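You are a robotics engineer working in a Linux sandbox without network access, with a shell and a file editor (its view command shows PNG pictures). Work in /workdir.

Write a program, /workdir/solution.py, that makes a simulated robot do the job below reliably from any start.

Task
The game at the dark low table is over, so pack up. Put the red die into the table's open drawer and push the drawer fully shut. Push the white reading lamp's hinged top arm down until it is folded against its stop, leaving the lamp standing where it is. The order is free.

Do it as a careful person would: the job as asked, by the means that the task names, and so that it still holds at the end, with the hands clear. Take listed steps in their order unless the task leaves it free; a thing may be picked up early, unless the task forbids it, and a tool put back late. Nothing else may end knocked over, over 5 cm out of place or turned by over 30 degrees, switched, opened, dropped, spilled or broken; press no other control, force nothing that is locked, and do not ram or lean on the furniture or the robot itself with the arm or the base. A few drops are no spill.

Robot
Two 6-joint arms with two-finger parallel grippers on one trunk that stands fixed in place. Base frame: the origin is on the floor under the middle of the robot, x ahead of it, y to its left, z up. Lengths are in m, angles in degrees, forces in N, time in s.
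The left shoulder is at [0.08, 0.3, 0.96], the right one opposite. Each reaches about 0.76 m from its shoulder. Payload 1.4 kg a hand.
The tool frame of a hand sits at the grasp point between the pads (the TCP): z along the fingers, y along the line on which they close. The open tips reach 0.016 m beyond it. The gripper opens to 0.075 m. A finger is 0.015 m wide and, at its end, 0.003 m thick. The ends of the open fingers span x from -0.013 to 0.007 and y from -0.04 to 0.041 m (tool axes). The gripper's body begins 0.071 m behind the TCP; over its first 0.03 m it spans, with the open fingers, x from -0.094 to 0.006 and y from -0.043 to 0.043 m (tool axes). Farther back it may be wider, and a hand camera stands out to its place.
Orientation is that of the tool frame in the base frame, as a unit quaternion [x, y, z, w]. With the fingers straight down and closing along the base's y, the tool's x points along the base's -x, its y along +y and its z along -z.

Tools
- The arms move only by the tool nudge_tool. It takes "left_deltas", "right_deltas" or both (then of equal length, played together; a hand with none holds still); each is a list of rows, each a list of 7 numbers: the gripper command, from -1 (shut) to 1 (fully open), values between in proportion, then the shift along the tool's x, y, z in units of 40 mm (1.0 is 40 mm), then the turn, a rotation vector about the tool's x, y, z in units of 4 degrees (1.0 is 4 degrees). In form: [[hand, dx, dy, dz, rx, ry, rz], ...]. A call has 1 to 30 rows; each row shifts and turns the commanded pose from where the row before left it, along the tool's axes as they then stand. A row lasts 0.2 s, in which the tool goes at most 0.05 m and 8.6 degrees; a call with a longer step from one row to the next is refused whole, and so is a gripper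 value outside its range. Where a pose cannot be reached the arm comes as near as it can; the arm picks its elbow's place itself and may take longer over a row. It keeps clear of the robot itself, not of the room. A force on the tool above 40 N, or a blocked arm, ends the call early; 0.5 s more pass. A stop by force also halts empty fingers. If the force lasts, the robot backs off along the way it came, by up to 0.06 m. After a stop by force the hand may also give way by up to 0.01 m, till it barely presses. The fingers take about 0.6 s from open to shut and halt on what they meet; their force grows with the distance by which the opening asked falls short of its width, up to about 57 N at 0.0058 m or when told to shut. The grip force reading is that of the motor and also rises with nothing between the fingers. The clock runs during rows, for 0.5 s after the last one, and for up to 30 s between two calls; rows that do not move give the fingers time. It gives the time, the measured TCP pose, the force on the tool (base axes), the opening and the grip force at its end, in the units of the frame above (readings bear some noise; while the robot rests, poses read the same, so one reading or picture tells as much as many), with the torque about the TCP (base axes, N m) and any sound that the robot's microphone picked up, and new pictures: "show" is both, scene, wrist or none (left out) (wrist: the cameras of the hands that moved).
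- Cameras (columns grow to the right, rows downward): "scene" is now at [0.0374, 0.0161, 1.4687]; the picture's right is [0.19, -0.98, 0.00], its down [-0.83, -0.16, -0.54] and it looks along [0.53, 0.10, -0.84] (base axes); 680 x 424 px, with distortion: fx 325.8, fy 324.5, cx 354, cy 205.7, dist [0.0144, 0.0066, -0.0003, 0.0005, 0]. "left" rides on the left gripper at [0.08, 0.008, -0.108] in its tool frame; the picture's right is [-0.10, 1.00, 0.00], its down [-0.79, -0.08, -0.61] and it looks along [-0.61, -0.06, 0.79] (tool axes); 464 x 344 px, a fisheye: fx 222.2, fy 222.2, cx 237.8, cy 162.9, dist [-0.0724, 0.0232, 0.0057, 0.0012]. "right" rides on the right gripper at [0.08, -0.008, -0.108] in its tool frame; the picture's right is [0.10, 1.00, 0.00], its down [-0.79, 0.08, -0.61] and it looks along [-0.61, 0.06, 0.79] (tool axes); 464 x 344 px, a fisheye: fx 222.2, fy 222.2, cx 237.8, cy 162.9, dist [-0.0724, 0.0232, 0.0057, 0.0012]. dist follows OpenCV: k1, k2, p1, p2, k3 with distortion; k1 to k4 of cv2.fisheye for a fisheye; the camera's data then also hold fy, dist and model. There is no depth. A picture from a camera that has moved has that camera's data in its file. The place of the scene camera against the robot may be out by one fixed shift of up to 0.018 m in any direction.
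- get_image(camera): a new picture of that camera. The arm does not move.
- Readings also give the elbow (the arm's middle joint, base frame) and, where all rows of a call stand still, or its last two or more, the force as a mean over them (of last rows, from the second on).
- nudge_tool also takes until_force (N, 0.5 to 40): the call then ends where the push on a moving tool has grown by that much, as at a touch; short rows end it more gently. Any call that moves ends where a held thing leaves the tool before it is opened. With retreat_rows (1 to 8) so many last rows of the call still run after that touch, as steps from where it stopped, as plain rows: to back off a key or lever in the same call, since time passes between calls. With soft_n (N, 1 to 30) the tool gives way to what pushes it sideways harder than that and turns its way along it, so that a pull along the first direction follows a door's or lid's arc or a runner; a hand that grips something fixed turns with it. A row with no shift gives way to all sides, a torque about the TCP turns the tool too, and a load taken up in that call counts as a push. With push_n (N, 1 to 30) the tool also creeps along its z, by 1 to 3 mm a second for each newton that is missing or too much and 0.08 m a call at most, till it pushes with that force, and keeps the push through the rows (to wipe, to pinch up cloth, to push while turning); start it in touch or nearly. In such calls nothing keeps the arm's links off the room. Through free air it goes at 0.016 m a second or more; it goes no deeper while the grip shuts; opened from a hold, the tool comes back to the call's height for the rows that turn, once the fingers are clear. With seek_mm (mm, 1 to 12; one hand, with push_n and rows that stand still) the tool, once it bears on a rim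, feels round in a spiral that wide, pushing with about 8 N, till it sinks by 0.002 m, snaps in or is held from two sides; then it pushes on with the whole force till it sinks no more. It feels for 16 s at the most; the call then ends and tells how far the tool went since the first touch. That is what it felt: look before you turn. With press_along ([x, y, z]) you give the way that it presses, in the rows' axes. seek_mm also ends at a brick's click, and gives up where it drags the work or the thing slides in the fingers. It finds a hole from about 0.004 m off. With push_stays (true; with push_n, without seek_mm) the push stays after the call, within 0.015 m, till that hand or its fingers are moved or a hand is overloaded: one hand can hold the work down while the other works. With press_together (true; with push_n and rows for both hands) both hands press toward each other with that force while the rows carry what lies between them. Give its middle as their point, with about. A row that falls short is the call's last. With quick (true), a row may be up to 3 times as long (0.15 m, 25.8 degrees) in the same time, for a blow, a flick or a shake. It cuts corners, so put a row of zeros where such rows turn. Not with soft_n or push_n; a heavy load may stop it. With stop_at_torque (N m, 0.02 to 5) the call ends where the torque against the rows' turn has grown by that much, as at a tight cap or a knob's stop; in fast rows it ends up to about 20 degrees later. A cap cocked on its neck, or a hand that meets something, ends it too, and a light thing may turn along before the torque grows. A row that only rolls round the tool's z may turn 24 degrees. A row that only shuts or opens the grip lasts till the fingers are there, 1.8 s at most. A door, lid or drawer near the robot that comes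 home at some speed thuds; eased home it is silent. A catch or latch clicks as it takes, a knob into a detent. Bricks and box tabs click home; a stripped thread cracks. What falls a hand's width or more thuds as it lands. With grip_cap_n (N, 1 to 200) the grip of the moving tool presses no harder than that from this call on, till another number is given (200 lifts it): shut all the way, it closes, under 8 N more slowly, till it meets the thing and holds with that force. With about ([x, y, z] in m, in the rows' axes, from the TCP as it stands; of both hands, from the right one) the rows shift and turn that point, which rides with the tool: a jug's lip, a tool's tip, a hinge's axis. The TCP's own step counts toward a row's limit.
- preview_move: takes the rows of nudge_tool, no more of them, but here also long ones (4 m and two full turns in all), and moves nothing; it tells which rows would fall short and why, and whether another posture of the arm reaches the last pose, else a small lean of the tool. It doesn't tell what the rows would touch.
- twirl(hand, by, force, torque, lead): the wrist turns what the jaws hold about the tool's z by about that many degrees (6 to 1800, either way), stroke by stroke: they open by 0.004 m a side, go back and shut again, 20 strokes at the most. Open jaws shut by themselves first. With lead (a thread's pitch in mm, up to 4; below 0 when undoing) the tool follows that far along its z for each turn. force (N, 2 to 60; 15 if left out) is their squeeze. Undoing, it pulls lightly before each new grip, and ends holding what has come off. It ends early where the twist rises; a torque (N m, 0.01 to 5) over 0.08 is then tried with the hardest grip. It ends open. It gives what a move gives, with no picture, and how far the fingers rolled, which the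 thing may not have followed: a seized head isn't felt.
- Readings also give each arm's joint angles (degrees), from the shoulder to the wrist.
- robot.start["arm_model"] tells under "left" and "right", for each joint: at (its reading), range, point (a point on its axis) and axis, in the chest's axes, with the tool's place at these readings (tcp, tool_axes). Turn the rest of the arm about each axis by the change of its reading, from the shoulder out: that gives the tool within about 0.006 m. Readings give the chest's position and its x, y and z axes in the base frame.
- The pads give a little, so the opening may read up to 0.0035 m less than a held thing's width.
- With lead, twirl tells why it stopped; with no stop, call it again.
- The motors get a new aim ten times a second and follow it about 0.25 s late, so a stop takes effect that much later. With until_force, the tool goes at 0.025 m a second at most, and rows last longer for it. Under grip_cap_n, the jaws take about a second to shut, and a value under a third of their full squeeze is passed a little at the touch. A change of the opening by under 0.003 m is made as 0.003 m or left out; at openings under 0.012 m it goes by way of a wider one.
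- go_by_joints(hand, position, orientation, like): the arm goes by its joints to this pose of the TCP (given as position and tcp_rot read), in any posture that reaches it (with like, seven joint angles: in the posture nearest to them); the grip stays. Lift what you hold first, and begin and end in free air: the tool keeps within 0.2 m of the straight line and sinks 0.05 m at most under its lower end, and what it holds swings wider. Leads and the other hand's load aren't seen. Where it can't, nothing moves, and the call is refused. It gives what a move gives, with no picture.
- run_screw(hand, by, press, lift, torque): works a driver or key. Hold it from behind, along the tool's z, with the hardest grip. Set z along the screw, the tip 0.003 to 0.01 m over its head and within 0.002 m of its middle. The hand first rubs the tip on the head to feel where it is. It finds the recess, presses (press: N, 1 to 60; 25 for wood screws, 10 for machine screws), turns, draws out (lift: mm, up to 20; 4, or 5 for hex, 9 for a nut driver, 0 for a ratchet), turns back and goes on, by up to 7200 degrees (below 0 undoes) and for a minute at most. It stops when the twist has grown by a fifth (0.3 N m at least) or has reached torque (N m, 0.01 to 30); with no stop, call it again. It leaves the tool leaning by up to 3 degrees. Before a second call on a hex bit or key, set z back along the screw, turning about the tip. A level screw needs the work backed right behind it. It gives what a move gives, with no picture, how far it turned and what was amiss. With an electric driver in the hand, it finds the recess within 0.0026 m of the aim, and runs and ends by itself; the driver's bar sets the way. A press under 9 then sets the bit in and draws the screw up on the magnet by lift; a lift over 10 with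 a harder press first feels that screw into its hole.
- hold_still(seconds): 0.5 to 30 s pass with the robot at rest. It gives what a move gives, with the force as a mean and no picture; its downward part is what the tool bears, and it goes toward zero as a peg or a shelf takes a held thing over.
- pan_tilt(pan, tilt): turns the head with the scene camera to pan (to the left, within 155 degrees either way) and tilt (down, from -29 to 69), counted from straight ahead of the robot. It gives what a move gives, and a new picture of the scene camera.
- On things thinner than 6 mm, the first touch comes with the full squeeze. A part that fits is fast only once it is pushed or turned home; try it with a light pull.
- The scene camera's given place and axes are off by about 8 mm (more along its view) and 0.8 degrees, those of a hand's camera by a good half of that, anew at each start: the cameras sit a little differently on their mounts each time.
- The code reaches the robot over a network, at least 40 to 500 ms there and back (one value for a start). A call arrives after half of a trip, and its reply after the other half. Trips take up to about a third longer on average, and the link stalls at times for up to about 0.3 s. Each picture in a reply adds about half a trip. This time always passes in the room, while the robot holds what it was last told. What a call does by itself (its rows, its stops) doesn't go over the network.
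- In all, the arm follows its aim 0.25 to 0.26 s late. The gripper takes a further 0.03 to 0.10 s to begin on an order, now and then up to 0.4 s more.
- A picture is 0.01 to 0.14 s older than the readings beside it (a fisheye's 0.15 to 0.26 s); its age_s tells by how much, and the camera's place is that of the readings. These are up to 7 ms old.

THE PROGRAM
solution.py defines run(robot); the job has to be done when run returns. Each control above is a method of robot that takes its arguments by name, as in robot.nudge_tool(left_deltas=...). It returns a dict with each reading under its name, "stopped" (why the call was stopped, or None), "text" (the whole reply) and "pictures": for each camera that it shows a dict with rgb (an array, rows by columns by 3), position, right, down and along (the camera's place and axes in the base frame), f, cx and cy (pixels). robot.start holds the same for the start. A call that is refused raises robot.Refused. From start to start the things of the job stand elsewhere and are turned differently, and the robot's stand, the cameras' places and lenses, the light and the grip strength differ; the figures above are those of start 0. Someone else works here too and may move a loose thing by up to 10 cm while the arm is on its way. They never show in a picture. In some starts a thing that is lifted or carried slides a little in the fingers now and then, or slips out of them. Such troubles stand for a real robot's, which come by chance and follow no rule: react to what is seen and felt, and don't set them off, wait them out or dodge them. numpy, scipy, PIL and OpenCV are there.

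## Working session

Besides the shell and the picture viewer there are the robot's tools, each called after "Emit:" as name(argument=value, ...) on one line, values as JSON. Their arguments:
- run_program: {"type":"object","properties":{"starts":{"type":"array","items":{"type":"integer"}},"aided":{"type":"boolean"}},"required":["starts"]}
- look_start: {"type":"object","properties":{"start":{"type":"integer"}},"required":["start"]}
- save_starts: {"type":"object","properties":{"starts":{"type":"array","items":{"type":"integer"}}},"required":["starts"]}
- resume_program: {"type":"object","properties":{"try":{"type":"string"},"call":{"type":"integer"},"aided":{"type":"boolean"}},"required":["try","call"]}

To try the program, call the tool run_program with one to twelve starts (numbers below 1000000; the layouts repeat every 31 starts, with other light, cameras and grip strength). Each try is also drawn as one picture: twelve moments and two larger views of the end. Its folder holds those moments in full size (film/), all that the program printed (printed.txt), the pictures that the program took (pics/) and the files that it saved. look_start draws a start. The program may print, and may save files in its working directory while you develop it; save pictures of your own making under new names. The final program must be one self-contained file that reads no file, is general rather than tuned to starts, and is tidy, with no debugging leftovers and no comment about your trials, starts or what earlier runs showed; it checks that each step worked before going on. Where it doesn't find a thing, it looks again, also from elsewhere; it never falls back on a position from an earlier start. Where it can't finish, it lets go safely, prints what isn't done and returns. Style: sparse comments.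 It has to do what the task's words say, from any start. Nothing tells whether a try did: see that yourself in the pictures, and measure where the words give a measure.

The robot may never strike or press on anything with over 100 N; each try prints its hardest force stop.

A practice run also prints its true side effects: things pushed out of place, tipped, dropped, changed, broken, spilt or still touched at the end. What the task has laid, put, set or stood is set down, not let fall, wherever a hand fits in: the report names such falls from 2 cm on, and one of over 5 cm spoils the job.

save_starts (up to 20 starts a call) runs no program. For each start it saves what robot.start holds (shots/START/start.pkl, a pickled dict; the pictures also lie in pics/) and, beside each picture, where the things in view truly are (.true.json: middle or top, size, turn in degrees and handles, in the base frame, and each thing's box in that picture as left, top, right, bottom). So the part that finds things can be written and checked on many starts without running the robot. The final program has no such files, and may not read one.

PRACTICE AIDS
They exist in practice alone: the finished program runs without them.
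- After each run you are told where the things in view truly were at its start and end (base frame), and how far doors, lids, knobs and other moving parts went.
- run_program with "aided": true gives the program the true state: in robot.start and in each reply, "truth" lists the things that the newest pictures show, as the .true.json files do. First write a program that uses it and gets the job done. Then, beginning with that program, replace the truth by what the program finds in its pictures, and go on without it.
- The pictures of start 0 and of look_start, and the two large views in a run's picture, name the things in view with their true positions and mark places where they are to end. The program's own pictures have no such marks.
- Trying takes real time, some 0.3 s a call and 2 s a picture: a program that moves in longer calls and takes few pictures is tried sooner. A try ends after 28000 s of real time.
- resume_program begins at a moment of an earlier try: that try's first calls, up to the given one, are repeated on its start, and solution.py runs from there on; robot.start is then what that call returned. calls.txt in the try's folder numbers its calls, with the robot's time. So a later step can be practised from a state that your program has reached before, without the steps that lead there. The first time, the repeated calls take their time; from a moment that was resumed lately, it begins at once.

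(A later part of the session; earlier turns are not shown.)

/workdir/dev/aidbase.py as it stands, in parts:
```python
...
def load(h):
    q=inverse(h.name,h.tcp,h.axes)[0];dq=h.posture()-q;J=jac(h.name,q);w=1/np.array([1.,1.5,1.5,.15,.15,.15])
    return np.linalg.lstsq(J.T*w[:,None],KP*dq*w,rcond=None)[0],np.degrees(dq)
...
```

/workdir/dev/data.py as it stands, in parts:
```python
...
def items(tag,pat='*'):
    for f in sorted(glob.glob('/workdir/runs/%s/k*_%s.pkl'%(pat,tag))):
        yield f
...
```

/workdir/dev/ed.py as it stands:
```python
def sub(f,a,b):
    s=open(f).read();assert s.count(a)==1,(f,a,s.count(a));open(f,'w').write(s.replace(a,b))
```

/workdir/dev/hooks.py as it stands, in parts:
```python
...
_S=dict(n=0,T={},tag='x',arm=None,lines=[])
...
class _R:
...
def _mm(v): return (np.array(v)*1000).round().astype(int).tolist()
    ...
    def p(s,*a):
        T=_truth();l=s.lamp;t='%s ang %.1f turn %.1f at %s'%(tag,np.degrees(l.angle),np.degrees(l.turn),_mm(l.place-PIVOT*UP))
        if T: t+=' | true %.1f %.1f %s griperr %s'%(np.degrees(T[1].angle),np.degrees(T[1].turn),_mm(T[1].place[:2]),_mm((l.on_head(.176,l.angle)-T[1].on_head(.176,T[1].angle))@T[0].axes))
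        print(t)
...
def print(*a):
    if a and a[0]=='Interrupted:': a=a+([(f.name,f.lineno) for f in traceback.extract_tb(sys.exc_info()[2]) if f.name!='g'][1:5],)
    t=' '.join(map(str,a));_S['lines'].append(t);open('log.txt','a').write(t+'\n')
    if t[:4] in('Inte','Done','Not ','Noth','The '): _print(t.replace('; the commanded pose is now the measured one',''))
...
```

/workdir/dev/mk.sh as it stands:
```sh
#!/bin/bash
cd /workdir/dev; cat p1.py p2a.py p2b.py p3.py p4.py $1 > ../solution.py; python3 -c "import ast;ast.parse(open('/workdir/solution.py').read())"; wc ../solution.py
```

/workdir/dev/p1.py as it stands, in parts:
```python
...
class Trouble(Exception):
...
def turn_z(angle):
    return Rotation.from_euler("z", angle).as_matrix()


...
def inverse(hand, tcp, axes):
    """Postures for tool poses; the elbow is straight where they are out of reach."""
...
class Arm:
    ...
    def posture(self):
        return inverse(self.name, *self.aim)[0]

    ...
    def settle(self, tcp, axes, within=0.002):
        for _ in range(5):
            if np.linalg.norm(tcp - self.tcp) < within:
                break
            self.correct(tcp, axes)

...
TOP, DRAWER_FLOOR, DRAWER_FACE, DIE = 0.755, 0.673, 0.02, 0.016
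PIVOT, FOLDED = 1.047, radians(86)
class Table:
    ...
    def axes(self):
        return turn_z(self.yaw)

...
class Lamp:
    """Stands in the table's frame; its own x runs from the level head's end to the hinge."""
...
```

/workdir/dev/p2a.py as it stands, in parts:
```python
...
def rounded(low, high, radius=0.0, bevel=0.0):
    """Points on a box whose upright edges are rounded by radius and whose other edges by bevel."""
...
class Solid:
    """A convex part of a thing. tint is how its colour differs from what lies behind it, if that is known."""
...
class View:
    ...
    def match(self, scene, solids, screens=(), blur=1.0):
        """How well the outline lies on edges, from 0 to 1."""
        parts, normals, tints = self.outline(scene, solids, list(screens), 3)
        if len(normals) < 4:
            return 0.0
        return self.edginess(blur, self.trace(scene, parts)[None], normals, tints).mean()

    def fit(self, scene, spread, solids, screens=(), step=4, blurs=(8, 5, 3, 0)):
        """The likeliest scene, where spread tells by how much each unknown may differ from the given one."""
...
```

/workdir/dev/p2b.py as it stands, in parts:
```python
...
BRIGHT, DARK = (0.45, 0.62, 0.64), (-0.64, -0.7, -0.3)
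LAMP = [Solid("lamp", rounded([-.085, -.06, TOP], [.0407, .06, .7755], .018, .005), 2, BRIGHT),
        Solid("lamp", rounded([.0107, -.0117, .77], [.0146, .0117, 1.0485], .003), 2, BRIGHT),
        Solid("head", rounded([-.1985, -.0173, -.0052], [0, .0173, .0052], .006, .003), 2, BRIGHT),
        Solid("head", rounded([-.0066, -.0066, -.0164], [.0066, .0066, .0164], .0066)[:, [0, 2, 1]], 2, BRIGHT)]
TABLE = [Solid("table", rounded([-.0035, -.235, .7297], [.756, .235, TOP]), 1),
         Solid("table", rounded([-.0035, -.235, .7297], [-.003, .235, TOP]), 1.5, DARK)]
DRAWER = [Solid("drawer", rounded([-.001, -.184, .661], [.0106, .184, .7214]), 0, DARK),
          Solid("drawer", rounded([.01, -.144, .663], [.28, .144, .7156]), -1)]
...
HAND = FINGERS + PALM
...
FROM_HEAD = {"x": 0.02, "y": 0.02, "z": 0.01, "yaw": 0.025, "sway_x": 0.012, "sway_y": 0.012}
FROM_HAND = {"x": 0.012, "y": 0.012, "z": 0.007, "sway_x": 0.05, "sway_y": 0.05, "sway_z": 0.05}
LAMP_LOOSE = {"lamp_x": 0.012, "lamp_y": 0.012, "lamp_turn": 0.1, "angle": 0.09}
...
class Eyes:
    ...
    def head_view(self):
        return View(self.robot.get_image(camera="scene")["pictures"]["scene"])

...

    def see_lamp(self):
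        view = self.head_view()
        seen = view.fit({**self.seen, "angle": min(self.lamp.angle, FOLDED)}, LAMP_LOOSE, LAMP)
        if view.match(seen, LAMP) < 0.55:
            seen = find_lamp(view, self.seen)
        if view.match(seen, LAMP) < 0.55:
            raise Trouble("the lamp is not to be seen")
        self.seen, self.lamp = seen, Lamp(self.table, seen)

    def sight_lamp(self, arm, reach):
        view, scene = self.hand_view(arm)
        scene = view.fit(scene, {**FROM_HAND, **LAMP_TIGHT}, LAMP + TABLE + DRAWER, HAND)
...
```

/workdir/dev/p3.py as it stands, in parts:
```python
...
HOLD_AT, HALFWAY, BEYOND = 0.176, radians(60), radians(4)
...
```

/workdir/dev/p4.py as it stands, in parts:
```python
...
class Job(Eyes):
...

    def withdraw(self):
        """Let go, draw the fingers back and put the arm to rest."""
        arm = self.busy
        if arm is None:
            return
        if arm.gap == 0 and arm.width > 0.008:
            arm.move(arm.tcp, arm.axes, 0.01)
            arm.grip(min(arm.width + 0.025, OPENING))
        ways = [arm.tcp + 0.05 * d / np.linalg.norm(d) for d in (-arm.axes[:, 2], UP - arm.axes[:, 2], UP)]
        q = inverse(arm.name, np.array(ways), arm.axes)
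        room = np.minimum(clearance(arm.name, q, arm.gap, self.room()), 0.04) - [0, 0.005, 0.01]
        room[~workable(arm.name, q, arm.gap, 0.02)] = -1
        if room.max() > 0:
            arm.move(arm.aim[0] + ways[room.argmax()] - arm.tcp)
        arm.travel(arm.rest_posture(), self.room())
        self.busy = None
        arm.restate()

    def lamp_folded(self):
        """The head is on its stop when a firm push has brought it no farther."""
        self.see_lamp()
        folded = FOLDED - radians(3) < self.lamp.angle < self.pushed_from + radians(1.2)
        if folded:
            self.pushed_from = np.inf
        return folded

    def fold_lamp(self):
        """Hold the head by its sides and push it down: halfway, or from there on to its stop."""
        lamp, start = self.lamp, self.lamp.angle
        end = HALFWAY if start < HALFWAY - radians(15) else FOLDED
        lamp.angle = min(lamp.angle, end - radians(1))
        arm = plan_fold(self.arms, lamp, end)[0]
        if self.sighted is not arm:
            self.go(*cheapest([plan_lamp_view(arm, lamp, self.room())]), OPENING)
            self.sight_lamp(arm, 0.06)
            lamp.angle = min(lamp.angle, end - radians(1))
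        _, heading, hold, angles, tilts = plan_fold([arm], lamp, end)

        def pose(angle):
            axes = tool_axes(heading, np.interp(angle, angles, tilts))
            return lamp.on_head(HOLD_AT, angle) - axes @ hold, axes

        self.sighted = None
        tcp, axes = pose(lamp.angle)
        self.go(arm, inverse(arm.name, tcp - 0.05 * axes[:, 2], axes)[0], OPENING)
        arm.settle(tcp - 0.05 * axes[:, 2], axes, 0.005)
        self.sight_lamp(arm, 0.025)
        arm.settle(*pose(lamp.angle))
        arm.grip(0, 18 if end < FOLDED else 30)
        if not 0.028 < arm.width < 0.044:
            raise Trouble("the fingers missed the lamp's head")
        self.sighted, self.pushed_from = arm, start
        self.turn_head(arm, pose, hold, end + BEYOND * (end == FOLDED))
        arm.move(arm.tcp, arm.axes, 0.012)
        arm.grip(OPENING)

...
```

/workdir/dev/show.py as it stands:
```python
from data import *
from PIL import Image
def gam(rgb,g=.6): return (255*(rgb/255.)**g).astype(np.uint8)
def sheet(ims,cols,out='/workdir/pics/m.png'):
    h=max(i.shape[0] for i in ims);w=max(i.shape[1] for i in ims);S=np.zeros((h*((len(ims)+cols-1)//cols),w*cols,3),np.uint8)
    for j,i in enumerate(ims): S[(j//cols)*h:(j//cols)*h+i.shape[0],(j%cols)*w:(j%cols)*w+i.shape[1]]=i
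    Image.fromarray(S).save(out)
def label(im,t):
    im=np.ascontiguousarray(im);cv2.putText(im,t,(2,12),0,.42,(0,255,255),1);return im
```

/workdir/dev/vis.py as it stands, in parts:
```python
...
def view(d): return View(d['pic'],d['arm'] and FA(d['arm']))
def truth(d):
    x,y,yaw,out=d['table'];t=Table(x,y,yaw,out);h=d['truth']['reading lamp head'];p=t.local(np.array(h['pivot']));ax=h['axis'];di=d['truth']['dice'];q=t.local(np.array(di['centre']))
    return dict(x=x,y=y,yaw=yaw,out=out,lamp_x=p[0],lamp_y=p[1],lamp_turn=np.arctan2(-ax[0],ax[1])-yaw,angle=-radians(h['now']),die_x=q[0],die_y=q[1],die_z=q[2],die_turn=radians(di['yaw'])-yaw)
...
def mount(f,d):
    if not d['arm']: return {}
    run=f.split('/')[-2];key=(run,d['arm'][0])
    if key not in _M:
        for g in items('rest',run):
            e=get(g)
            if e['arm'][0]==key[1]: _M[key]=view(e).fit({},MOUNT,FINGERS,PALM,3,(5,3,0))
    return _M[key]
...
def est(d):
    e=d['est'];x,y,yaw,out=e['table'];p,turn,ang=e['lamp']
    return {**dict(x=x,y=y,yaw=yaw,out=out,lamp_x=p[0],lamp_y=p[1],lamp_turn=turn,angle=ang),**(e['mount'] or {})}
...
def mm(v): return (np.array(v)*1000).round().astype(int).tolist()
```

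```bash
cd /workdir/dev && cat hooks.py && cat h20.py && cat h8.py && cat vis.py ed.py && ls ../runs | tail -20
```

```text
# ==== dev hooks
import pickle,sys,traceback
_S=dict(n=0,T={},tag='x',arm=None,lines=[])
def _truth():
    T=_S['T']
    if 'low table drawer' not in T or 'reading lamp head' not in T: return None
    dr=T['low table drawer'];X=-np.array(dr['axis']);X/=np.linalg.norm(X);o=np.mean(dr['handles'],0)+X*dr['now'];t=Table(o[0],o[1],np.arctan2(X[1],X[0]),dr['now'])
    h=T['reading lamp head'];p=t.local(np.array(h['pivot']));ax=h['axis']
    return t,Lamp(t,dict(lamp_x=p[0],lamp_y=p[1],lamp_turn=np.arctan2(-ax[0],ax[1])-t.yaw,angle=-radians(h['now'])))
class _R:
    def __init__(s,r): s._r=r;s._up(r.start)
    def _up(s,r): _S['T'].update({x['name']:x for x in (r.get('truth') or [])})
    def __getattr__(s,n): return getattr(s._r,n)
    def get_image(s,camera):
        r=s._r.get_image(camera=camera);s._up(r);_S['n']+=1;j=_S['job'];a=[x for x in j.arms if x.name==camera]
        f=sys._getframe(1);tags=[]
        while f: tags.append(f.f_code.co_name);f=f.f_back
        tag=[t for t in tags if t[:3] in('see','sig','che','sur','fre')][0]
        est=j.table and dict(table=(*j.table.origin[:2],j.table.yaw,j.table.out),lamp=(j.lamp.place.copy(),j.lamp.turn,j.lamp.angle),die=j.die,seen=j.seen,mount=a and j.mounts.get(a[0]))
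        pickle.dump(dict(tag=tag,pics=r['pictures'],truth=dict(_S['T']),est=est,arm=a and (a[0].name,a[0].tcp,a[0].axes,a[0].width) or None),open('k%03d_%s.pkl'%(_S['n'],tag.replace('_','')),'wb'))
        return r
def _mm(v): return (np.array(v)*1000).round().astype(int).tolist()
def _wrap(name,after):
    f=getattr(Job,name)
    def g(s,*a,**k):
        r=f(s,*a,**k);after(s,*a);return r
    setattr(Job,name,g)
def _lamp(tag):
    def p(s,*a):
        T=_truth();l=s.lamp;t='%s ang %.1f turn %.1f at %s'%(tag,np.degrees(l.angle),np.degrees(l.turn),_mm(l.place-PIVOT*UP))
        if T: t+=' | true %.1f %.1f %s griperr %s'%(np.degrees(T[1].angle),np.degrees(T[1].turn),_mm(T[1].place[:2]),_mm((l.on_head(.176,l.angle)-T[1].on_head(.176,T[1].angle))@T[0].axes))
        print(t)
    return p
def _table(s,*a):
    T=_truth();print('table',_mm(s.table.origin[:2]),'out',_mm(s.table.out),T and ('err',_mm((s.table.origin-T[0].origin)@T[0].axes),'yaw %.1f'%np.degrees(s.table.yaw-T[0].yaw),_mm(T[0].out)) or '','home',s.home)
def _die(s,*a):
    T=_truth();d=_S['T'].get('dice')
    print('die',s.die is not None and _mm(s.die),T and d and s.die is not None and ('err',_mm((s.table.world(s.die)-d['centre'])@T[0].axes)) or '',a and ('tcp',_mm((a[0].tcp+a[0].axes@ON_DIE-s.table.world(s.die))@s.table.axes)) or '')
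_pc=plan_carry
def plan_carry(arm,table,goal,axes,boxes):
    try: return _pc(arm,table,goal,axes,boxes)
    except Trouble:
        pickle.dump((arm.name,arm.tcp,arm.axes,goal,axes),open('carry.pkl','wb'));raise
_se=Arm.settle;_S['set']=[]
def _settle(s,tcp,axes,within=.002):
    e=[]
    for _ in range(5):
        e.append(int(1000*np.linalg.norm(tcp-s.tcp)))
        if np.linalg.norm(tcp-s.tcp)<within: break
        s.correct(tcp,axes)
    else: e.append(int(1000*np.linalg.norm(tcp-s.tcp)))
    _S['set'].append(e)
Arm.settle=_settle
_f=Arm.follow
def _follow(s,tcps,axes,*a,**k):
    t0,a0,aim0=s.tcp,s.axes,s.aim
    try: _f(s,tcps,axes,*a,**k)
    except Trouble:
        print(' stop: lag before',_mm(np.linalg.norm(aim0[0]-t0)),'asked',_mm(np.linalg.norm(tcps[-1]-t0)),'step',_mm(np.linalg.norm(tcps[-1]-aim0[0])),'dq',np.degrees(inverse(s.name,tcps[-1],axes[-1])-inverse(s.name,t0,a0))[0].round().tolist(),'rot %.0f'%np.degrees(Rotation.from_matrix(a0.T@axes[-1]).magnitude()),'F',s.force);raise
Arm.follow=_follow
_wrap('see_lamp',_lamp('see'));_wrap('sight_lamp',_lamp('sight'));_wrap('turn_head',lambda s,arm,pose,hold,end:print(' pushed to %.1f hinge %.2f lag %.0f'%(np.degrees(s.lamp.angle_of(arm.tcp+arm.axes@hold)),s.hinge,1000*np.linalg.norm(arm.aim[0]-arm.tcp))))
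for _n in('survey','sight_table','see_drawer'): _wrap(_n,_table)
_wrap('see_die',_die);_wrap('sight_die',_die);_wrap('pick',lambda s,arm:print(' grip',arm.name,_mm(arm.width)))
_init=Job.__init__
def _i(s,r): _init(s,r);_S['job']=s
Job.__init__=_i
_print=print
def print(*a):
    if a and a[0]=='Interrupted:': a=a+([(f.name,f.lineno) for f in traceback.extract_tb(sys.exc_info()[2]) if f.name!='g'][1:5],)
    t=' '.join(map(str,a));_S['lines'].append(t);open('log.txt','a').write(t+'\n')
    if t[:4] in('Inte','Done','Not ','Noth','The '): _print(t.replace('; the commanded pose is now the measured one',''))
_run=run
def run(robot):
    _run(_R(robot));open('log.txt','w').write('\n'.join(_S['lines']+[str(_S['set'])]))
from vis import *
import vis,sys,os
from multiprocessing import Pool
S=pickle.load(open('seen.pkl','rb'))
base=lambda lo,g=0,bev=.001:Solid("lamp", rounded([-.085+g, -.06+g, lo], [.0407-g, .06-g, .7755], .018, bev), 2, BRIGHT)
pole=lambda a,b:Solid("lamp", rounded([a, -.0117, .77], [b, .0117, 1.0485], .001), 2, BRIGHT)
plate=lambda x0,x1,y,lo:Solid("lamp", rounded([x0, -y, lo], [x1, y, .7755], .018, .001), 2, BRIGHT)
head=lambda L,w,z0,z1:Solid("head", rounded([-L, -w, z0], [0, w, z1], .006, .001), 2, BRIGHT)
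H=LAMP[3]
V=eval(sys.argv[1])
def job(run):
    f=(list(items('first',run))+list(items('survey',run)))[0];v0=view(get(f));out=[]
    gs=[get(g) for g in list(items('lamp',run))+list(items('seelamp',run))]
    gs=[g for g in gs if g['truth']['reading lamp head']['now']<-78][:2]
    vs=[view(g) for g in gs]
    for k,L in V.items():
        s=v0.fit(S[run],{**FROM_HEAD,**LAMP_LOOSE,'out':.015},L+TABLE+DRAWER,blurs=(2,0))
        for g,v in zip(gs,vs):
            T=truth(g);r=v.fit({**s,'angle':radians(84)},LAMP_LOOSE,L,blurs=(5,3,0))
            out.append((k,round(np.degrees(T['yaw'])/45),np.degrees(r['angle']-T['angle']),1000*(r['lamp_x']-T['lamp_x']),1000*(r['lamp_y']-T['lamp_y']),v.match(r,L)))
    return out
runs={r.split('_')[1]:r for r in S}
with Pool(2) as p: R=sum(p.map(job,list(runs.values())),[])
for k in V:
    line=k
    for y in(-1,0,1):
        a=np.array([r[2:] for r in R if r[0]==k and r[1]==y]);line+=' | n%d ang %.1f±%.1f [%.1f %.1f] x %.1f y %.1f m%.2f'%(len(a),a[:,0].mean(),a[:,0].std(),a[:,0].min(),a[:,0].max(),a[:,1].mean(),a[:,2].mean(),a[:,3].min())
    print(line)
from vis import *
import copy,sys
F=pickle.load(open('first.pkl','rb'))
def tinted(ss,ts):
    out=[]
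    for s,t in zip(ss,ts): s=copy.copy(s);s.tint=np.array(t,float);out.append(s)
    return out
Z=(0,0,0);D=(-.64,-.7,-.3);D2=(-.58,-.58,-.58)
V={'none':TABLE+DRAWER,'dr':tinted(TABLE+DRAWER,[Z,Z,D,D]),'dr1':tinted(TABLE+DRAWER,[Z,Z,D,Z])}
rng=np.random.default_rng(0);R={k:[] for k in V}
for f in list(items('wdrawer'))+list(items('sighttable')):
    d=get(f);v=view(d);T=truth(d)
    m=d['est']['mount'] if 'est' in d else mount(f,d)
    line=d['name'][:11]
    ss=[{**T,**m,'x':T['x']+rng.normal(0,.008),'y':T['y']+rng.normal(0,.008),'yaw':T['yaw']+rng.normal(0,.008),'out':T['out']+rng.normal(0.001,.002),'lamp_x':T['lamp_x']+rng.normal(0,.002),'lamp_y':T['lamp_y']+rng.normal(0,.002)} for _ in range(2)]
    if 'est' in d: ss=ss+[est(d)]
    for k,S in V.items():
      for s in ss:
        r=v.fit(s,FROM_HAND,S+LAMP,HAND)
        e=np.array([r['x']-T['x'],r['y']-T['y'],0])@turn_z(T['yaw']);e[2]=r['out']-T['out'];R[k].append(e)
        line+=' |%3d %3d'%(*mm(e)[:2],)
      line+='  '
    if 'est' in d or max(abs(R[k][j][:2]).max() for k in V for j in (-1,-2))>.008:print(line)
for k in V: print(k,mm(np.mean(R[k],0)),(np.std(R[k],0)*1000).round(1),mm(abs(np.array(R[k])).max(0)))
outs=np.arange(0.04,.22,.002)
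def scan(v,s,S):
    m=np.array([v.match({**s,'out':o},S,TABLE,1) for o in outs]);i=m.argmax();far=abs(outs-outs[i])>.02
    return '%3.0f %.2f/%.2f'%(outs[i]*1000,m[i],m[far].max())
for run,s in F.items():
    print(run,' || '.join(' '.join(scan(view(get(f)),s,V[k][2:]) for k in ('none','dr')) for f in list(items('first',run))+list(items('drawer',run))[-1:]))
from show import *
import time
exec(open('/workdir/dev/p1.py').read()+open('/workdir/dev/p2a.py').read()+open('/workdir/dev/p2b.py').read())
class FA:
    def __init__(s,a): s.name,s.tcp,s.axes,s.width=a
def view(d): return View(d['pic'],d['arm'] and FA(d['arm']))
def truth(d):
    x,y,yaw,out=d['table'];t=Table(x,y,yaw,out);h=d['truth']['reading lamp head'];p=t.local(np.array(h['pivot']));ax=h['axis'];di=d['truth']['dice'];q=t.local(np.array(di['centre']))
    return dict(x=x,y=y,yaw=yaw,out=out,lamp_x=p[0],lamp_y=p[1],lamp_turn=np.arctan2(-ax[0],ax[1])-yaw,angle=-radians(h['now']),die_x=q[0],die_y=q[1],die_z=q[2],die_turn=radians(di['yaw'])-yaw)
def draw(v,scene,solids,screens=(),zoom=2,centre=None,size=(250,230),step=3,g=.6,normals=False):
    parts,n,_=v.outline(scene,solids,list(screens),step);px=v.trace(scene,parts)
    c=np.round((px.min(0)+px.max(0))/2 if centre is None else centre);o=c-np.array(size)//2
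    M=np.array([[zoom,0,-o[0]*zoom],[0,zoom,-o[1]*zoom]],float)
    im=cv2.warpAffine(gam(v.picture['rgb'],g),M,(int(size[0]*zoom),int(size[1]*zoom)),flags=cv2.INTER_CUBIC)
    for p,m in zip((px-o)*zoom,n):
        cv2.circle(im,tuple((p*16).round().astype(int)),14,(0,255,0),-1,cv2.LINE_AA,4)
        if normals: cv2.line(im,tuple(p.round().astype(int)),tuple((p+5*m).round().astype(int)),(0,255,255))
    return im[::-1,::-1].copy() if v.gap is not None else im
_M={}
def mount(f,d):
    if not d['arm']: return {}
    run=f.split('/')[-2];key=(run,d['arm'][0])
    if key not in _M:
        for g in items('rest',run):
            e=get(g)
            if e['arm'][0]==key[1]: _M[key]=view(e).fit({},MOUNT,FINGERS,PALM,3,(5,3,0))
    return _M[key]
def fmt(s,T,keys=None): return ' '.join('%s %.1f'%(k,(s[k]-T.get(k,0))*(57.3 if k[:4] in('sway','yaw','angl') or 'turn' in k else 1000)) for k in (keys or s) if s[k]!=T.get(k,0))
def est(d):
    e=d['est'];x,y,yaw,out=e['table'];p,turn,ang=e['lamp']
    return {**dict(x=x,y=y,yaw=yaw,out=out,lamp_x=p[0],lamp_y=p[1],lamp_turn=turn,angle=ang),**(e['mount'] or {})}
def lamp_of(s):
    l=Lamp(Table(s['x'],s['y'],s['yaw'],0),s);l.place[2]+=s.get('z',0);return l
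def mm(v): return (np.array(v)*1000).round().astype(int).tolist()
def sub(f,a,b):
    s=open(f).read();assert s.count(a)==1,(f,a,s.count(a));open(f,'w').write(s.replace(a,b))
024_start38
025_start14
026_start38
027_start14
027_start22
027_start8
028_start0
028_start1
028_start22
028_start27
028_start6
028_start7
029_start0
029_start10
029_start15
029_start18
029_start21
029_start26
029_start28
029_start7
```

```bash
cd /workdir/dev && cat > h21.py <<'E'
from vis import *
from multiprocessing import Pool
rng=np.random.default_rng(0)
def job(f):
    d=get(f);v=view(d);T=truth(d)
    m=d['est']['mount'] if 'est' in d else mount(f,d)
    ss=[{**T,**m,'x':T['x']+rng.normal(0,.008),'y':T['y']+rng.normal(0,.008),'yaw':T['yaw']+rng.normal(0,.008),'out':T['out']+rng.normal(0.001,.002),'lamp_x':T['lamp_x']+rng.normal(0,.002),'lamp_y':T['lamp_y']+rng.normal(0,.002)} for _ in range(1)]
    if 'est' in d: ss=ss+[est(d)]
    out=[]
    for s in ss:
        r=v.fit(s,FROM_HAND,TABLE+DRAWER+LAMP,HAND)
        e=np.array([r['x']-T['x'],r['y']-T['y'],0])@turn_z(T['yaw']);e[2]=v.match(r,TABLE+DRAWER,LAMP+HAND);out.append(e)
    return d['name'][:14],out
with Pool(2) as p: R=p.map(job,list(items('wdrawer'))+list(items('sighttable')))
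for n,o in R:
    if max(abs(e[:2]).max() for e in o)>.006 or min(e[2] for e in o)<.55: print(n,[(mm(e[:2]),round(e[2],2)) for e in o])
A=np.array([e for n,o in R for e in o]);print(len(A),A.mean(0).round(4),A.std(0).round(4),abs(A).max(0).round(4),A[:,2].min())
E
time python3 h21.py; cat ../runs/029_start0/log.txt | head -70
```

```text
019_start1/k00 [([-1, -8], np.float64(0.6))]
019_start14/k0 [([3, -8], np.float64(0.57))]
019_start38/k0 [([2, -7], np.float64(0.53))]
024_start1/k00 [([-1, -6], np.float64(0.6))]
027_start14/k0 [([1, -3], np.float64(0.53)), ([1, -4], np.float64(0.53))]
028_start0/k01 [([-1, -5], np.float64(0.5)), ([-4, -4], np.float64(0.53))]
028_start0/k02 [([-6, -5], np.float64(0.55)), ([-3, -5], np.float64(0.55))]
028_start1/k01 [([-4, -7], np.float64(0.5)), ([-3, 0], np.float64(0.49))]
028_start1/k02 [([-5, -7], np.float64(0.52)), ([-2, 0], np.float64(0.51))]
028_start22/k0 [([-1, -3], np.float64(0.56)), ([1, 6], np.float64(0.56))]
028_start7/k01 [([6, -3], np.float64(0.5)), ([-11, 14], np.float64(0.52))]
029_start10/k0 [([3, 1], np.float64(0.59)), ([-10, -3], np.float64(0.45))]
029_start18/k0 [([0, -6], np.float64(0.54)), ([2, 3], np.float64(0.55))]
029_start21/k0 [([2, 0], np.float64(0.58)), ([2, -8], np.float64(0.56))]
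029_start26/k0 [([-7, -8], np.float64(0.51)), ([-2, 1], np.float64(0.59))]
029_start28/k0 [([-5, -6], np.float64(0.57)), ([-4, -3], np.float64(0.58))]
73 [-1.000e-04 -1.300e-03  5.682e-01] [0.0032 0.0039 0.0329] [0.0109 0.0144 0.6155] 0.452649002173522
table [597, -50] out 122 ('err', [16, -5, 0], 'yaw -0.2', 120) home False
see ang 0.3 turn 0.4 at [183, -103, 0] | true 0.0 0.0 [184, -99] griperr [15, -10, -1]
sight ang -0.8 turn -0.1 at [183, -103, -1] | true 0.0 0.0 [184, -99] griperr [0, 0, 1]
sight ang -0.8 turn -0.0 at [183, -103, 1] | true 0.0 0.0 [184, -99] griperr [3, 0, 3]
 pushed to 61.3 hinge 1.55 lag 78
see ang 60.1 turn -0.1 at [183, -101, 0] | true 59.2 -1.2 [184, -100] griperr [4, 0, -1]
sight ang 61.4 turn -0.3 at [183, -101, 4] | true 59.2 -1.2 [184, -100] griperr [6, 1, 0]
 stop: lag before 86 asked 89 step 3 dq [2.0, -3.0, 3.0, 6.0, 1.0, 1.0] rot 12 F [-2.  -0.5 -0.3]
Interrupted: stopped in row 1 (right hand): the arm was blocked; the commanded pose is now the measured one [('fold_lamp', 1003), ('turn_head', 1027), ('move', 228), ('reach', 225)]
see ang 87.5 turn -2.3 at [184, -103, 0] | true 85.9 -2.8 [185, -99] griperr [6, -1, 0]
sight ang 84.4 turn -2.4 at [184, -103, 4] | true 85.9 -2.8 [185, -99] griperr [-8, 3, 5]
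Interrupted: the fingers missed the lamp's head [('fold_lamp', 1001)]
see ang 87.6 turn -4.6 at [187, -103, 0] | true 86.0 -5.3 [189, -99] griperr [1, 3, 0]
sight ang 85.6 turn -5.2 at [187, -103, -1] | true 86.0 -5.3 [189, -99] griperr [-3, 0, -1]
Interrupted: the lamp is not where it was [('fold_lamp', 997), ('sight_lamp', 722)]
see ang 87.5 turn -4.9 at [187, -103, 0] | true 86.0 -5.3 [189, -99] griperr [3, 0, 0]
sight ang 85.8 turn -5.4 at [187, -103, 0] | true 86.0 -5.3 [189, -99] griperr [-3, 1, 0]
sight ang 84.7 turn -4.9 at [187, -103, 4] | true 86.0 -5.3 [189, -99] griperr [-7, 3, 4]
Interrupted: the fingers missed the lamp's head [('fold_lamp', 1001)]
see ang 87.5 turn -5.8 at [191, -104, 0] | true 86.0 -6.1 [194, -101] griperr [1, 2, 0]
sight ang 85.6 turn -6.1 at [191, -104, 1] | true 86.0 -6.1 [194, -101] griperr [-3, 1, 1]
Interrupted: the lamp is not where it was [('fold_lamp', 997), ('sight_lamp', 722)]
see ang 87.4 turn -5.9 at [191, -104, 0] | true 86.0 -6.1 [194, -101] griperr [3, 1, 0]
die [180, 216, 763] ('err', [4, 4, 0]) 
die [177, 206, 761] ('err', [1, -6, -2]) ('tcp', [3, 12, 75])
die [177, 204, 759] ('err', [1, -8, -4]) ('tcp', [1, 4, 75])
die [176, 204, 760] ('err', [0, -7, -3]) ('tcp', [3, -1, 31])
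die [177, 206, 760] ('err', [1, -6, -3]) ('tcp', [0, -2, 5])
 grip left 15
die [45, 144, 763] ('err', [3, 5, 0]) 
table [583, -54] out 122 ('err', [3, 2, 0], 'yaw -0.2', 120) home False
die [47, 147, 764] ('err', [8, 4, 1]) ('tcp', [-1, -3, 66])
die [47, 145, 766] ('err', [8, 2, 3]) ('tcp', [-3, 2, 52])
die [46, 145, 767] ('err', [7, 2, 4]) ('tcp', [2, -1, 32])
die [45, 146, 767] ('err', [5, 3, 4]) ('tcp', [3, -1, 4])
 grip right 15
die [-20, -44, 681] ('err', [5, -1, 0]) 
table [583, -54] out 122 ('err', [3, 2, 0], 'yaw -0.2', 120) home False
table [583, -54] out 3 ('err', [4, 2, 0], 'yaw -0.2', 0) home True
see ang 87.5 turn -5.9 at [191, -104, 0] | true 86.0 -6.1 [194, -101] griperr [5, -3, 0]
sight ang 85.5 turn -6.1 at [191, -104, 0] | true 86.0 -6.1 [194, -101] griperr [-3, 1, 0]
Interrupted: the lamp is not where it was [('fold_lamp', 997), ('sight_lamp', 722)]
see ang 87.7 turn -6.1 at [191, -104, 0] | true 86.0 -6.1 [194, -101] griperr [3, 0, 0]
Not done: fold the lamp
[[8, 1], [50, 16, 1], [2], [53, 3, 1], [4], [44, 6, 1], [11, 0], [11, 1], [48, 5, 1], [11, 1], [3], [3], [45, 3], [11, 2, 2, 3, 2, 3], [18, 11, 2], [3], [7, 3], [5, 16, 18, 24, 20, 16], [22, 16, 19, 17, 10, 2], [12, 7, 4, 9, 9, 2], [18, 15, 11, 16, 8, 9], [50, 6, 2], [4, 2], [13, 2]]
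real	1m27.573s
user	2m50.515s
sys	0m3.257s
```

```bash
cd /workdir/runs && for r in 026* 027* 028* 029*; do echo -n "$r: "; grep -A3 -E "pushed to|stop: lag" $r/log.txt | grep -E "^see|pushed|Inter" | sed -E 's/see ang ([-0-9.]+) turn [-0-9.]+ at \[[^]]*\] \| true ([-0-9.]+) ([-0-9.]+) (\[[^]]*\]).*/(\1 T\2 \3)/; s/ pushed to ([0-9.]+) hinge ([0-9.]+) lag ([0-9]+)/P\1 h\2 l\3/; s/Interrupted: (.{0,32}).*/I:\1/' | tr '\n' ' '; echo; done
```

```text
026_start38: 
027_start14: 
027_start22: 
027_start8: 
028_start0: 
028_start1: 
028_start22: 
028_start27: 
028_start6: 
028_start7: 
029_start0: P61.3 h1.55 l78 (60.1 T59.2 -1.2) I:stopped in row 1 (right hand): t (87.5 T85.9 -2.8) 
029_start10: P58.6 h1.96 l76 (61.0 T59.3 0.4) P90.8 h1.89 l81 (86.5 T85.3 0.8) P91.2 h1.40 l87 (87.0 T85.9 0.0) 
029_start15: P60.4 h1.66 l31 (59.7 T57.9 2.8) P90.3 h1.33 l77 (85.6 T86.0 2.8) P90.5 h1.33 l81 (85.3 T85.8 3.2) 
029_start18: P61.3 h1.74 l78 (61.0 T60.0 0.4) P91.0 h1.57 l91 (87.7 T86.0 1.2) P90.8 h1.31 l76 (87.7 T86.0 2.0) 
029_start21: P61.0 h0.95 l52 (62.6 T61.1 -0.4) P90.8 h0.97 l90 (86.8 T85.9 -1.2) P90.6 h0.93 l79 (86.6 T85.7 -1.6) 
029_start26: P62.2 h1.42 l49 (60.2 T59.3 2.9) P90.5 h1.30 l62 (86.9 T86.0 3.4) P90.2 h1.30 l65 (86.7 T85.7 2.9) 
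029_start28: P61.6 h1.50 l75 (62.4 T60.4 0.4) P91.5 h1.79 l79 (86.7 T86.0 -0.4) P90.9 h1.36 l87 (86.4 T85.7 0.0) 
029_start7: P60.9 h1.35 l80 (61.0 T59.6 0.0) P89.2 h1.19 l86 (87.3 T85.6 -0.4) P92.2 h0.76 l100 (87.6 T86.0 -1.2) grep: 026_start38/log.txt: No such file or directory
grep: 027_start14/log.txt: No such file or directory
grep: 027_start22/log.txt: No such file or directory
grep: 027_start8/log.txt: No such file or directory
grep: 028_start0/log.txt: No such file or directory
grep: 028_start1/log.txt: No such file or directory
grep: 028_start22/log.txt: No such file or directory
grep: 028_start27/log.txt: No such file or directory
grep: 028_start6/log.txt: No such file or directory
grep: 028_start7/log.txt: No such file or directory
```

```bash
cd /workdir/dev && cat > h22.py <<'E'
from vis import *
import vis,sys,os
from multiprocessing import Pool
S=pickle.load(open('seen.pkl','rb'))
plate=lambda x0,x1,y,lo:Solid("lamp", rounded([x0, -y, lo], [x1, y, .7755], .018, .001), 2, BRIGHT)
V={'full':LAMP,'b':[plate(-.09,.035,.06,.773)]+LAMP[2:],'c':[plate(-.085,.0407,.06,.773)]+LAMP[2:],'h':LAMP[2:]}
def job(run):
    f=(list(items('first',run))+list(items('survey',run)))[0];v0=view(get(f));out=[]
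    gs=[get(g) for g in list(items('lamp',run))+list(items('seelamp',run))]
    gs=[g for g in gs if g['truth']['reading lamp head']['now']<-78][:2]
    vs=[view(g) for g in gs]
    s=v0.fit(S[run],{**FROM_HEAD,**LAMP_LOOSE,'out':.015},LAMP+TABLE+DRAWER,blurs=(2,0))
    for g,v in zip(gs,vs):
        T=truth(g);r0=v.fit({**s,'angle':radians(84)},LAMP_LOOSE,LAMP,blurs=(5,3,0))
        for k,L in V.items():
            r=v.fit(r0,LAMP_LOOSE,L,blurs=(3,0)) if k!='full' else r0
            out.append((k,round(np.degrees(T['yaw'])/45),np.degrees(r['angle']-T['angle']),1000*(r['lamp_x']-T['lamp_x']),1000*(r['lamp_y']-T['lamp_y']),v.match(r,L)))
    return out
runs={r.split('_')[1]:r for r in S}
with Pool(2) as p: R=sum(p.map(job,list(runs.values())),[])
for k in V:
    line=k
    for y in(-1,0,1):
        a=np.array([r[2:] for r in R if r[0]==k and r[1]==y]);line+=' | n%d ang %.1f±%.1f [%.1f %.1f] x %.1f y %.1f m%.2f'%(len(a),a[:,0].mean(),a[:,0].std(),a[:,0].min(),a[:,0].max(),a[:,1].mean(),a[:,2].mean(),a[:,3].min())
    print(line)
E
time python3 h22.py
```

```text
full | n15 ang 0.0±0.6 [-0.7 0.9] x 0.7 y 1.2 m0.74 | n6 ang 0.6±0.3 [0.2 1.0] x -0.0 y -1.3 m0.77 | n15 ang 1.6±0.2 [1.2 2.0] x -0.7 y -2.1 m0.64
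b | n15 ang -0.4±0.3 [-1.4 0.0] x -0.7 y 0.4 m0.73 | n6 ang 0.3±0.5 [-0.3 0.8] x -1.8 y 0.4 m0.73 | n15 ang 0.3±0.5 [-1.1 0.8] x -1.2 y 2.5 m0.66
c | n15 ang 0.9±0.2 [0.3 1.3] x -5.5 y -0.3 m0.70 | n6 ang 1.6±0.5 [0.9 2.1] x -6.1 y 1.3 m0.72 | n15 ang 1.1±0.7 [-0.4 2.1] x -4.0 y 3.7 m0.62
h | n15 ang -0.6±0.4 [-1.2 0.4] x 1.6 y 1.0 m0.72 | n6 ang 0.0±0.4 [-0.5 0.4] x 0.6 y -0.5 m0.71 | n15 ang -0.4±0.5 [-1.6 0.3] x 2.4 y 0.0 m0.67
real	0m12.967s
user	0m24.641s
sys	0m0.541s
```

```bash
cd /workdir/runs/029_start0 && ls | grep -v pkl; wc calls.txt; sed -n 200,206p calls.txt | cut -c1-400; grep -n "get_image" calls.txt | tail -22 | cut -c1-80
```

```text
calls.txt
film
film.png
log.txt
pics
printed.txt
solution.py
 289 1156 6449 calls.txt
200 327.0 s hold_still
201 327.2 s get_image
202 328.5 s nudge_tool
203 329.5 s nudge_tool
204 330.4 s nudge_tool
205 331.2 s nudge_tool
206 332.1 s nudge_tool
130:130 233.6 s get_image
134:134 243.2 s get_image
135:135 243.8 s get_image
136:136 244.3 s get_image
139:139 251.9 s get_image
142:142 254.7 s get_image
145:145 258.0 s get_image
158:158 269.6 s get_image
178:178 296.2 s get_image
179:179 296.7 s get_image
182:182 304.3 s get_image
186:186 311.1 s get_image
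194:194 320.0 s get_image
201:201 327.2 s get_image
213:213 338.3 s get_image
243:243 376.6 s get_image
244:244 377.0 s get_image
277:277 422.0 s get_image
278:278 422.4 s get_image
281:281 431.1 s get_image
285:285 439.8 s get_image
289:289 449.3 s get_image
```

```bash
cd /workdir/dev && python3 - <<'E'
from ed import sub
sub('p2b.py','''LAMP = [Solid("lamp", rounded([-.085, -.06, TOP], [.0407, .06, .7755], .018, .005), 2, BRIGHT),
        Solid("lamp", rounded([.0107, -.0117, .77], [.0146, .0117, 1.0485], .003), 2, BRIGHT),
        Solid("head", rounded([-.1985, -.0173, -.0052], [0, .0173, .0052], .006, .003), 2, BRIGHT),
        Solid("head", rounded([-.0066, -.0066, -.0164], [.0066, .0066, .0164], .0066)[:, [0, 2, 1]], 2, BRIGHT)]
''','''STAND = [Solid("lamp", rounded([-.085, -.06, TOP], [.0407, .06, .7755], .018, .005), 2, BRIGHT),
         Solid("lamp", rounded([.0107, -.0117, .77], [.0146, .0117, 1.0485], .003), 2, BRIGHT)]
HEAD = [Solid("head", rounded([-.1985, -.0173, -.0052], [0, .0173, .0052], .006, .003), 2, BRIGHT),
        Solid("head", rounded([-.0066, -.0066, -.0164], [.0066, .0066, .0164], .0066)[:, [0, 2, 1]], 2, BRIGHT)]
LAMP = STAND + HEAD
''')
sub('p2b.py','''    def see_lamp(self):
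        view = self.head_view()
''','''    def see_lamp(self):
        """Look where the lamp is now. Gives the angle that its head shows, taken by itself."""
        view = self.head_view()
''')
sub('p2b.py','''        self.seen, self.lamp = seen, Lamp(self.table, seen)

''','''        self.seen, self.lamp = seen, Lamp(self.table, seen)
        return view.fit(seen, LAMP_LOOSE, HEAD, blurs=(3, 0))["angle"]

''')
sub('p4.py','''        """The head is on its stop when a firm push has brought it no farther."""
        self.see_lamp()
        folded = FOLDED - radians(3) < self.lamp.angle < self.pushed_from + radians(1.2)
''','''        """The head is seen on its stop, or close to it after a firm push that brought it no farther."""
        folded = self.see_lamp() > FOLDED - radians(1.5)
        folded |= FOLDED - radians(3) < self.lamp.angle < self.pushed_from + radians(1.2)
''')
sub('p4.py','''        arm.settle(tcp - 0.05 * axes[:, 2], axes, 0.005)
        self.sight_lamp(arm, 0.025)
''','''        arm.settle(tcp - 0.05 * axes[:, 2], axes, 0.005)
        if start < HALFWAY + radians(12):  # A steeper head shows poorly from here.
            self.sight_lamp(arm, 0.025)
''')
sub('p4.py','''    def withdraw(self):
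        """Let go, draw the fingers back and put the arm to rest."""
        arm = self.busy
        if arm is None:
            return
        if arm.gap == 0''','''    def withdraw(self):
        for left in (2, 1, 0):
            with suppress(*[Trouble] * left):
                if self.busy:
                    self.back_off(self.busy)

    def back_off(self, arm):
        """Let go, draw the fingers back and put the arm to rest."""
        if arm.gap == 0''')
sub('p4.py','''        for left in (2, 1, 0):
            with suppress(*[Trouble] * left):
                if self.busy:
                    self.back_off(self.busy)
''','''        for _ in range(3):
            with suppress(Trouble):
                if self.busy:
                    self.back_off(self.busy)
        if self.busy:
            raise Trouble("the arm does not get clear")
''')
sub('hooks.py','''_f=Arm.follow
''','''_c=Arm.correct
def _correct(s,tcp,axes,step=.01):
    q0=s.posture();m0=inverse(s.name,s.tcp,s.axes)[0];e0=tcp-s.tcp;r0=Rotation.from_matrix(axes@s.axes.T).as_rotvec()
    _c(s,tcp,axes,step);d=lambda v:np.degrees(v).round(1).tolist()
    open('trace.txt','a').write('%s %s n%d err %s rot %s q %s lag %s cmd %s got %s -> %s\\n'%(s.name,sys._getframe(1).f_code.co_name,_S['n'],_mm(e0),d(r0),d(m0),d(q0-m0),d(s.posture()-q0),d(inverse(s.name,s.tcp,s.axes)[0]-m0),_mm(tcp-s.tcp)))
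Arm.correct=_correct
_bo=Job.back_off
def _back(s,arm):
    try: _bo(s,arm)
    except Trouble as t: print('Interrupted:','back_off',t);raise
Job.back_off=_back
_f=Arm.follow
''')
E
./mk.sh hooks.py
```

```text
 1265  7492 63106 ../solution.py
```

Emit:
run_program(starts=[0,31,7], aided=true)

```text
start 0: the program ran to its end; ended at 323 s after 225 calls; force stops 0; side effects: none; picture: runs/030_start0/film.png
truly, at the start (base frame, m): dice middle [0.554, 0.221, 0.763], turned 92.0 degrees; inside of the low table drawer top [0.624, -0.016, 0.673], turned -45.0 degrees; low table drawer middle [0.6, -0.039, 0.683], slid to 0.12 (shut 0.0, open 0.22); reading lamp head middle [0.722, -0.059, 1.047], turned to -0.0 degrees (shut -86.0, open 0.0); coaster middle [0.546, -0.008, 0.676], turned -45.0 degrees; cushion middle [0.543, 0.559, 0.564]; reading lamp key middle [0.716, -0.019, 0.776], slid to -0.0 (shut 0.0, open 0.001)
truly, at the end (base frame, m): dice middle [0.681, -0.019, 0.681], turned 46.0 degrees; low table drawer middle [0.685, 0.046, 0.683], slid to 0.0 (shut 0.0, open 0.22); reading lamp head middle [0.779, 0.001, 0.962], turned to -85.9 degrees (shut -86.0, open 0.0)
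truly, parts that move: low table drawer slides from 0 (shut) to 220 (open) mm: 120 at the start, -0 to 120 on the way, 0 at the end; reading lamp head turns from -86 (shut) to 0 (open) degrees: -0 at the start, -86 to -0 on the way, -85.9 at the end; reading lamp key slides from 0 (shut) to 1 (open) mm: -0 at the start, -0 to -0 on the way, -0 at the end
Interrupted: stopped in row 1 (right hand): the arm was blocked [('fold_lamp', 1012), ('turn_head', 1036), ('move', 228), ('reach', 225)]
Interrupted: stopped in row 1 (right hand): the arm was blocked [('fold_lamp', 1012), ('turn_head', 1036), ('move', 228), ('reach', 225)]
Done.

start 31: the program ran to its end; ended at 312 s after 241 calls; force stops 1, the hardest at 40 N; side effects: none; picture: runs/030_start31/film.png
truly, at the start (base frame, m): dice middle [0.554, 0.221, 0.763], turned 92.0 degrees; inside of the low table drawer top [0.624, -0.016, 0.673], turned -45.0 degrees; low table drawer middle [0.6, -0.039, 0.683], slid to 0.12 (shut 0.0, open 0.22); reading lamp head middle [0.722, -0.059, 1.047], turned to -0.0 degrees (shut -86.0, open 0.0); coaster middle [0.546, -0.008, 0.676], turned -45.0 degrees; cushion middle [0.543, 0.559, 0.564]; reading lamp key middle [0.716, -0.019, 0.776], slid to -0.0 (shut 0.0, open 0.001)
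truly, at the end (base frame, m): dice middle [0.682, -0.015, 0.681], turned 44.0 degrees; low table drawer middle [0.685, 0.046, 0.683], slid to 0.0 (shut 0.0, open 0.22); reading lamp head middle [0.778, -0.002, 0.962], turned to -85.5 degrees (shut -86.0, open 0.0)
truly, parts that move: low table drawer slides from 0 (shut) to 220 (open) mm: 120 at the start, -0 to 120 on the way, 0 at the end; reading lamp head turns from -86 (shut) to 0 (open) degrees: -0 at the start, -85.5 to -0 on the way, -85.5 at the end; reading lamp key slides from 0 (shut) to 1 (open) mm: -0 at the start, -0 to -0 on the way, -0 at the end
Interrupted: stopped in row 1 (right hand): the arm was blocked [('fold_lamp', 1012), ('turn_head', 1036), ('move', 228), ('reach', 225)]
Interrupted: stopped in row 1 (right hand): the force on the tool passed its limit at 40 N (the readings are from after the stop) [('shut_drawer', 1148), ('move', 228), ('reach', 225), ('_follow', 1248)]
Done.

start 7: the program ran to its end; ended at 262 s after 167 calls; force stops 0; side effects: none; picture: runs/030_start7/film.png
truly, at the start (base frame, m): dice middle [0.532, 0.301, 0.763], turned 162.0 degrees; inside of the low table drawer top [0.553, 0.126, 0.673], turned -45.0 degrees; low table drawer middle [0.53, 0.103, 0.683], slid to 0.12 (shut 0.0, open 0.22); reading lamp head middle [0.651, 0.083, 1.047], turned to -0.0 degrees (shut -86.0, open 0.0); coaster middle [0.475, 0.133, 0.676], turned -45.0 degrees; reading lamp key middle [0.645, 0.122, 0.776], slid to -0.0 (shut 0.0, open 0.001); reading lamp middle [0.693, 0.125, 0.905], turned -45.0 degrees; low table middle [0.778, 0.351, 0.632], turned -45.0 degrees
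truly, at the end (base frame, m): dice middle [0.613, 0.129, 0.681], turned -137.0 degrees; low table drawer middle [0.615, 0.187, 0.683], slid to 0.0 (shut 0.0, open 0.22); reading lamp head middle [0.704, 0.136, 0.962], turned to -85.9 degrees (shut -86.0, open 0.0)
truly, parts that move: low table drawer slides from 0 (shut) to 220 (open) mm: 120 at the start, -0 to 120 on the way, 0 at the end; reading lamp head turns from -86 (shut) to 0 (open) degrees: -0 at the start, -85.9 to -0 on the way, -85.9 at the end; reading lamp key slides from 0 (shut) to 1 (open) mm: -0 at the start, -0 to -0 on the way, -0 at the end
Done.
```

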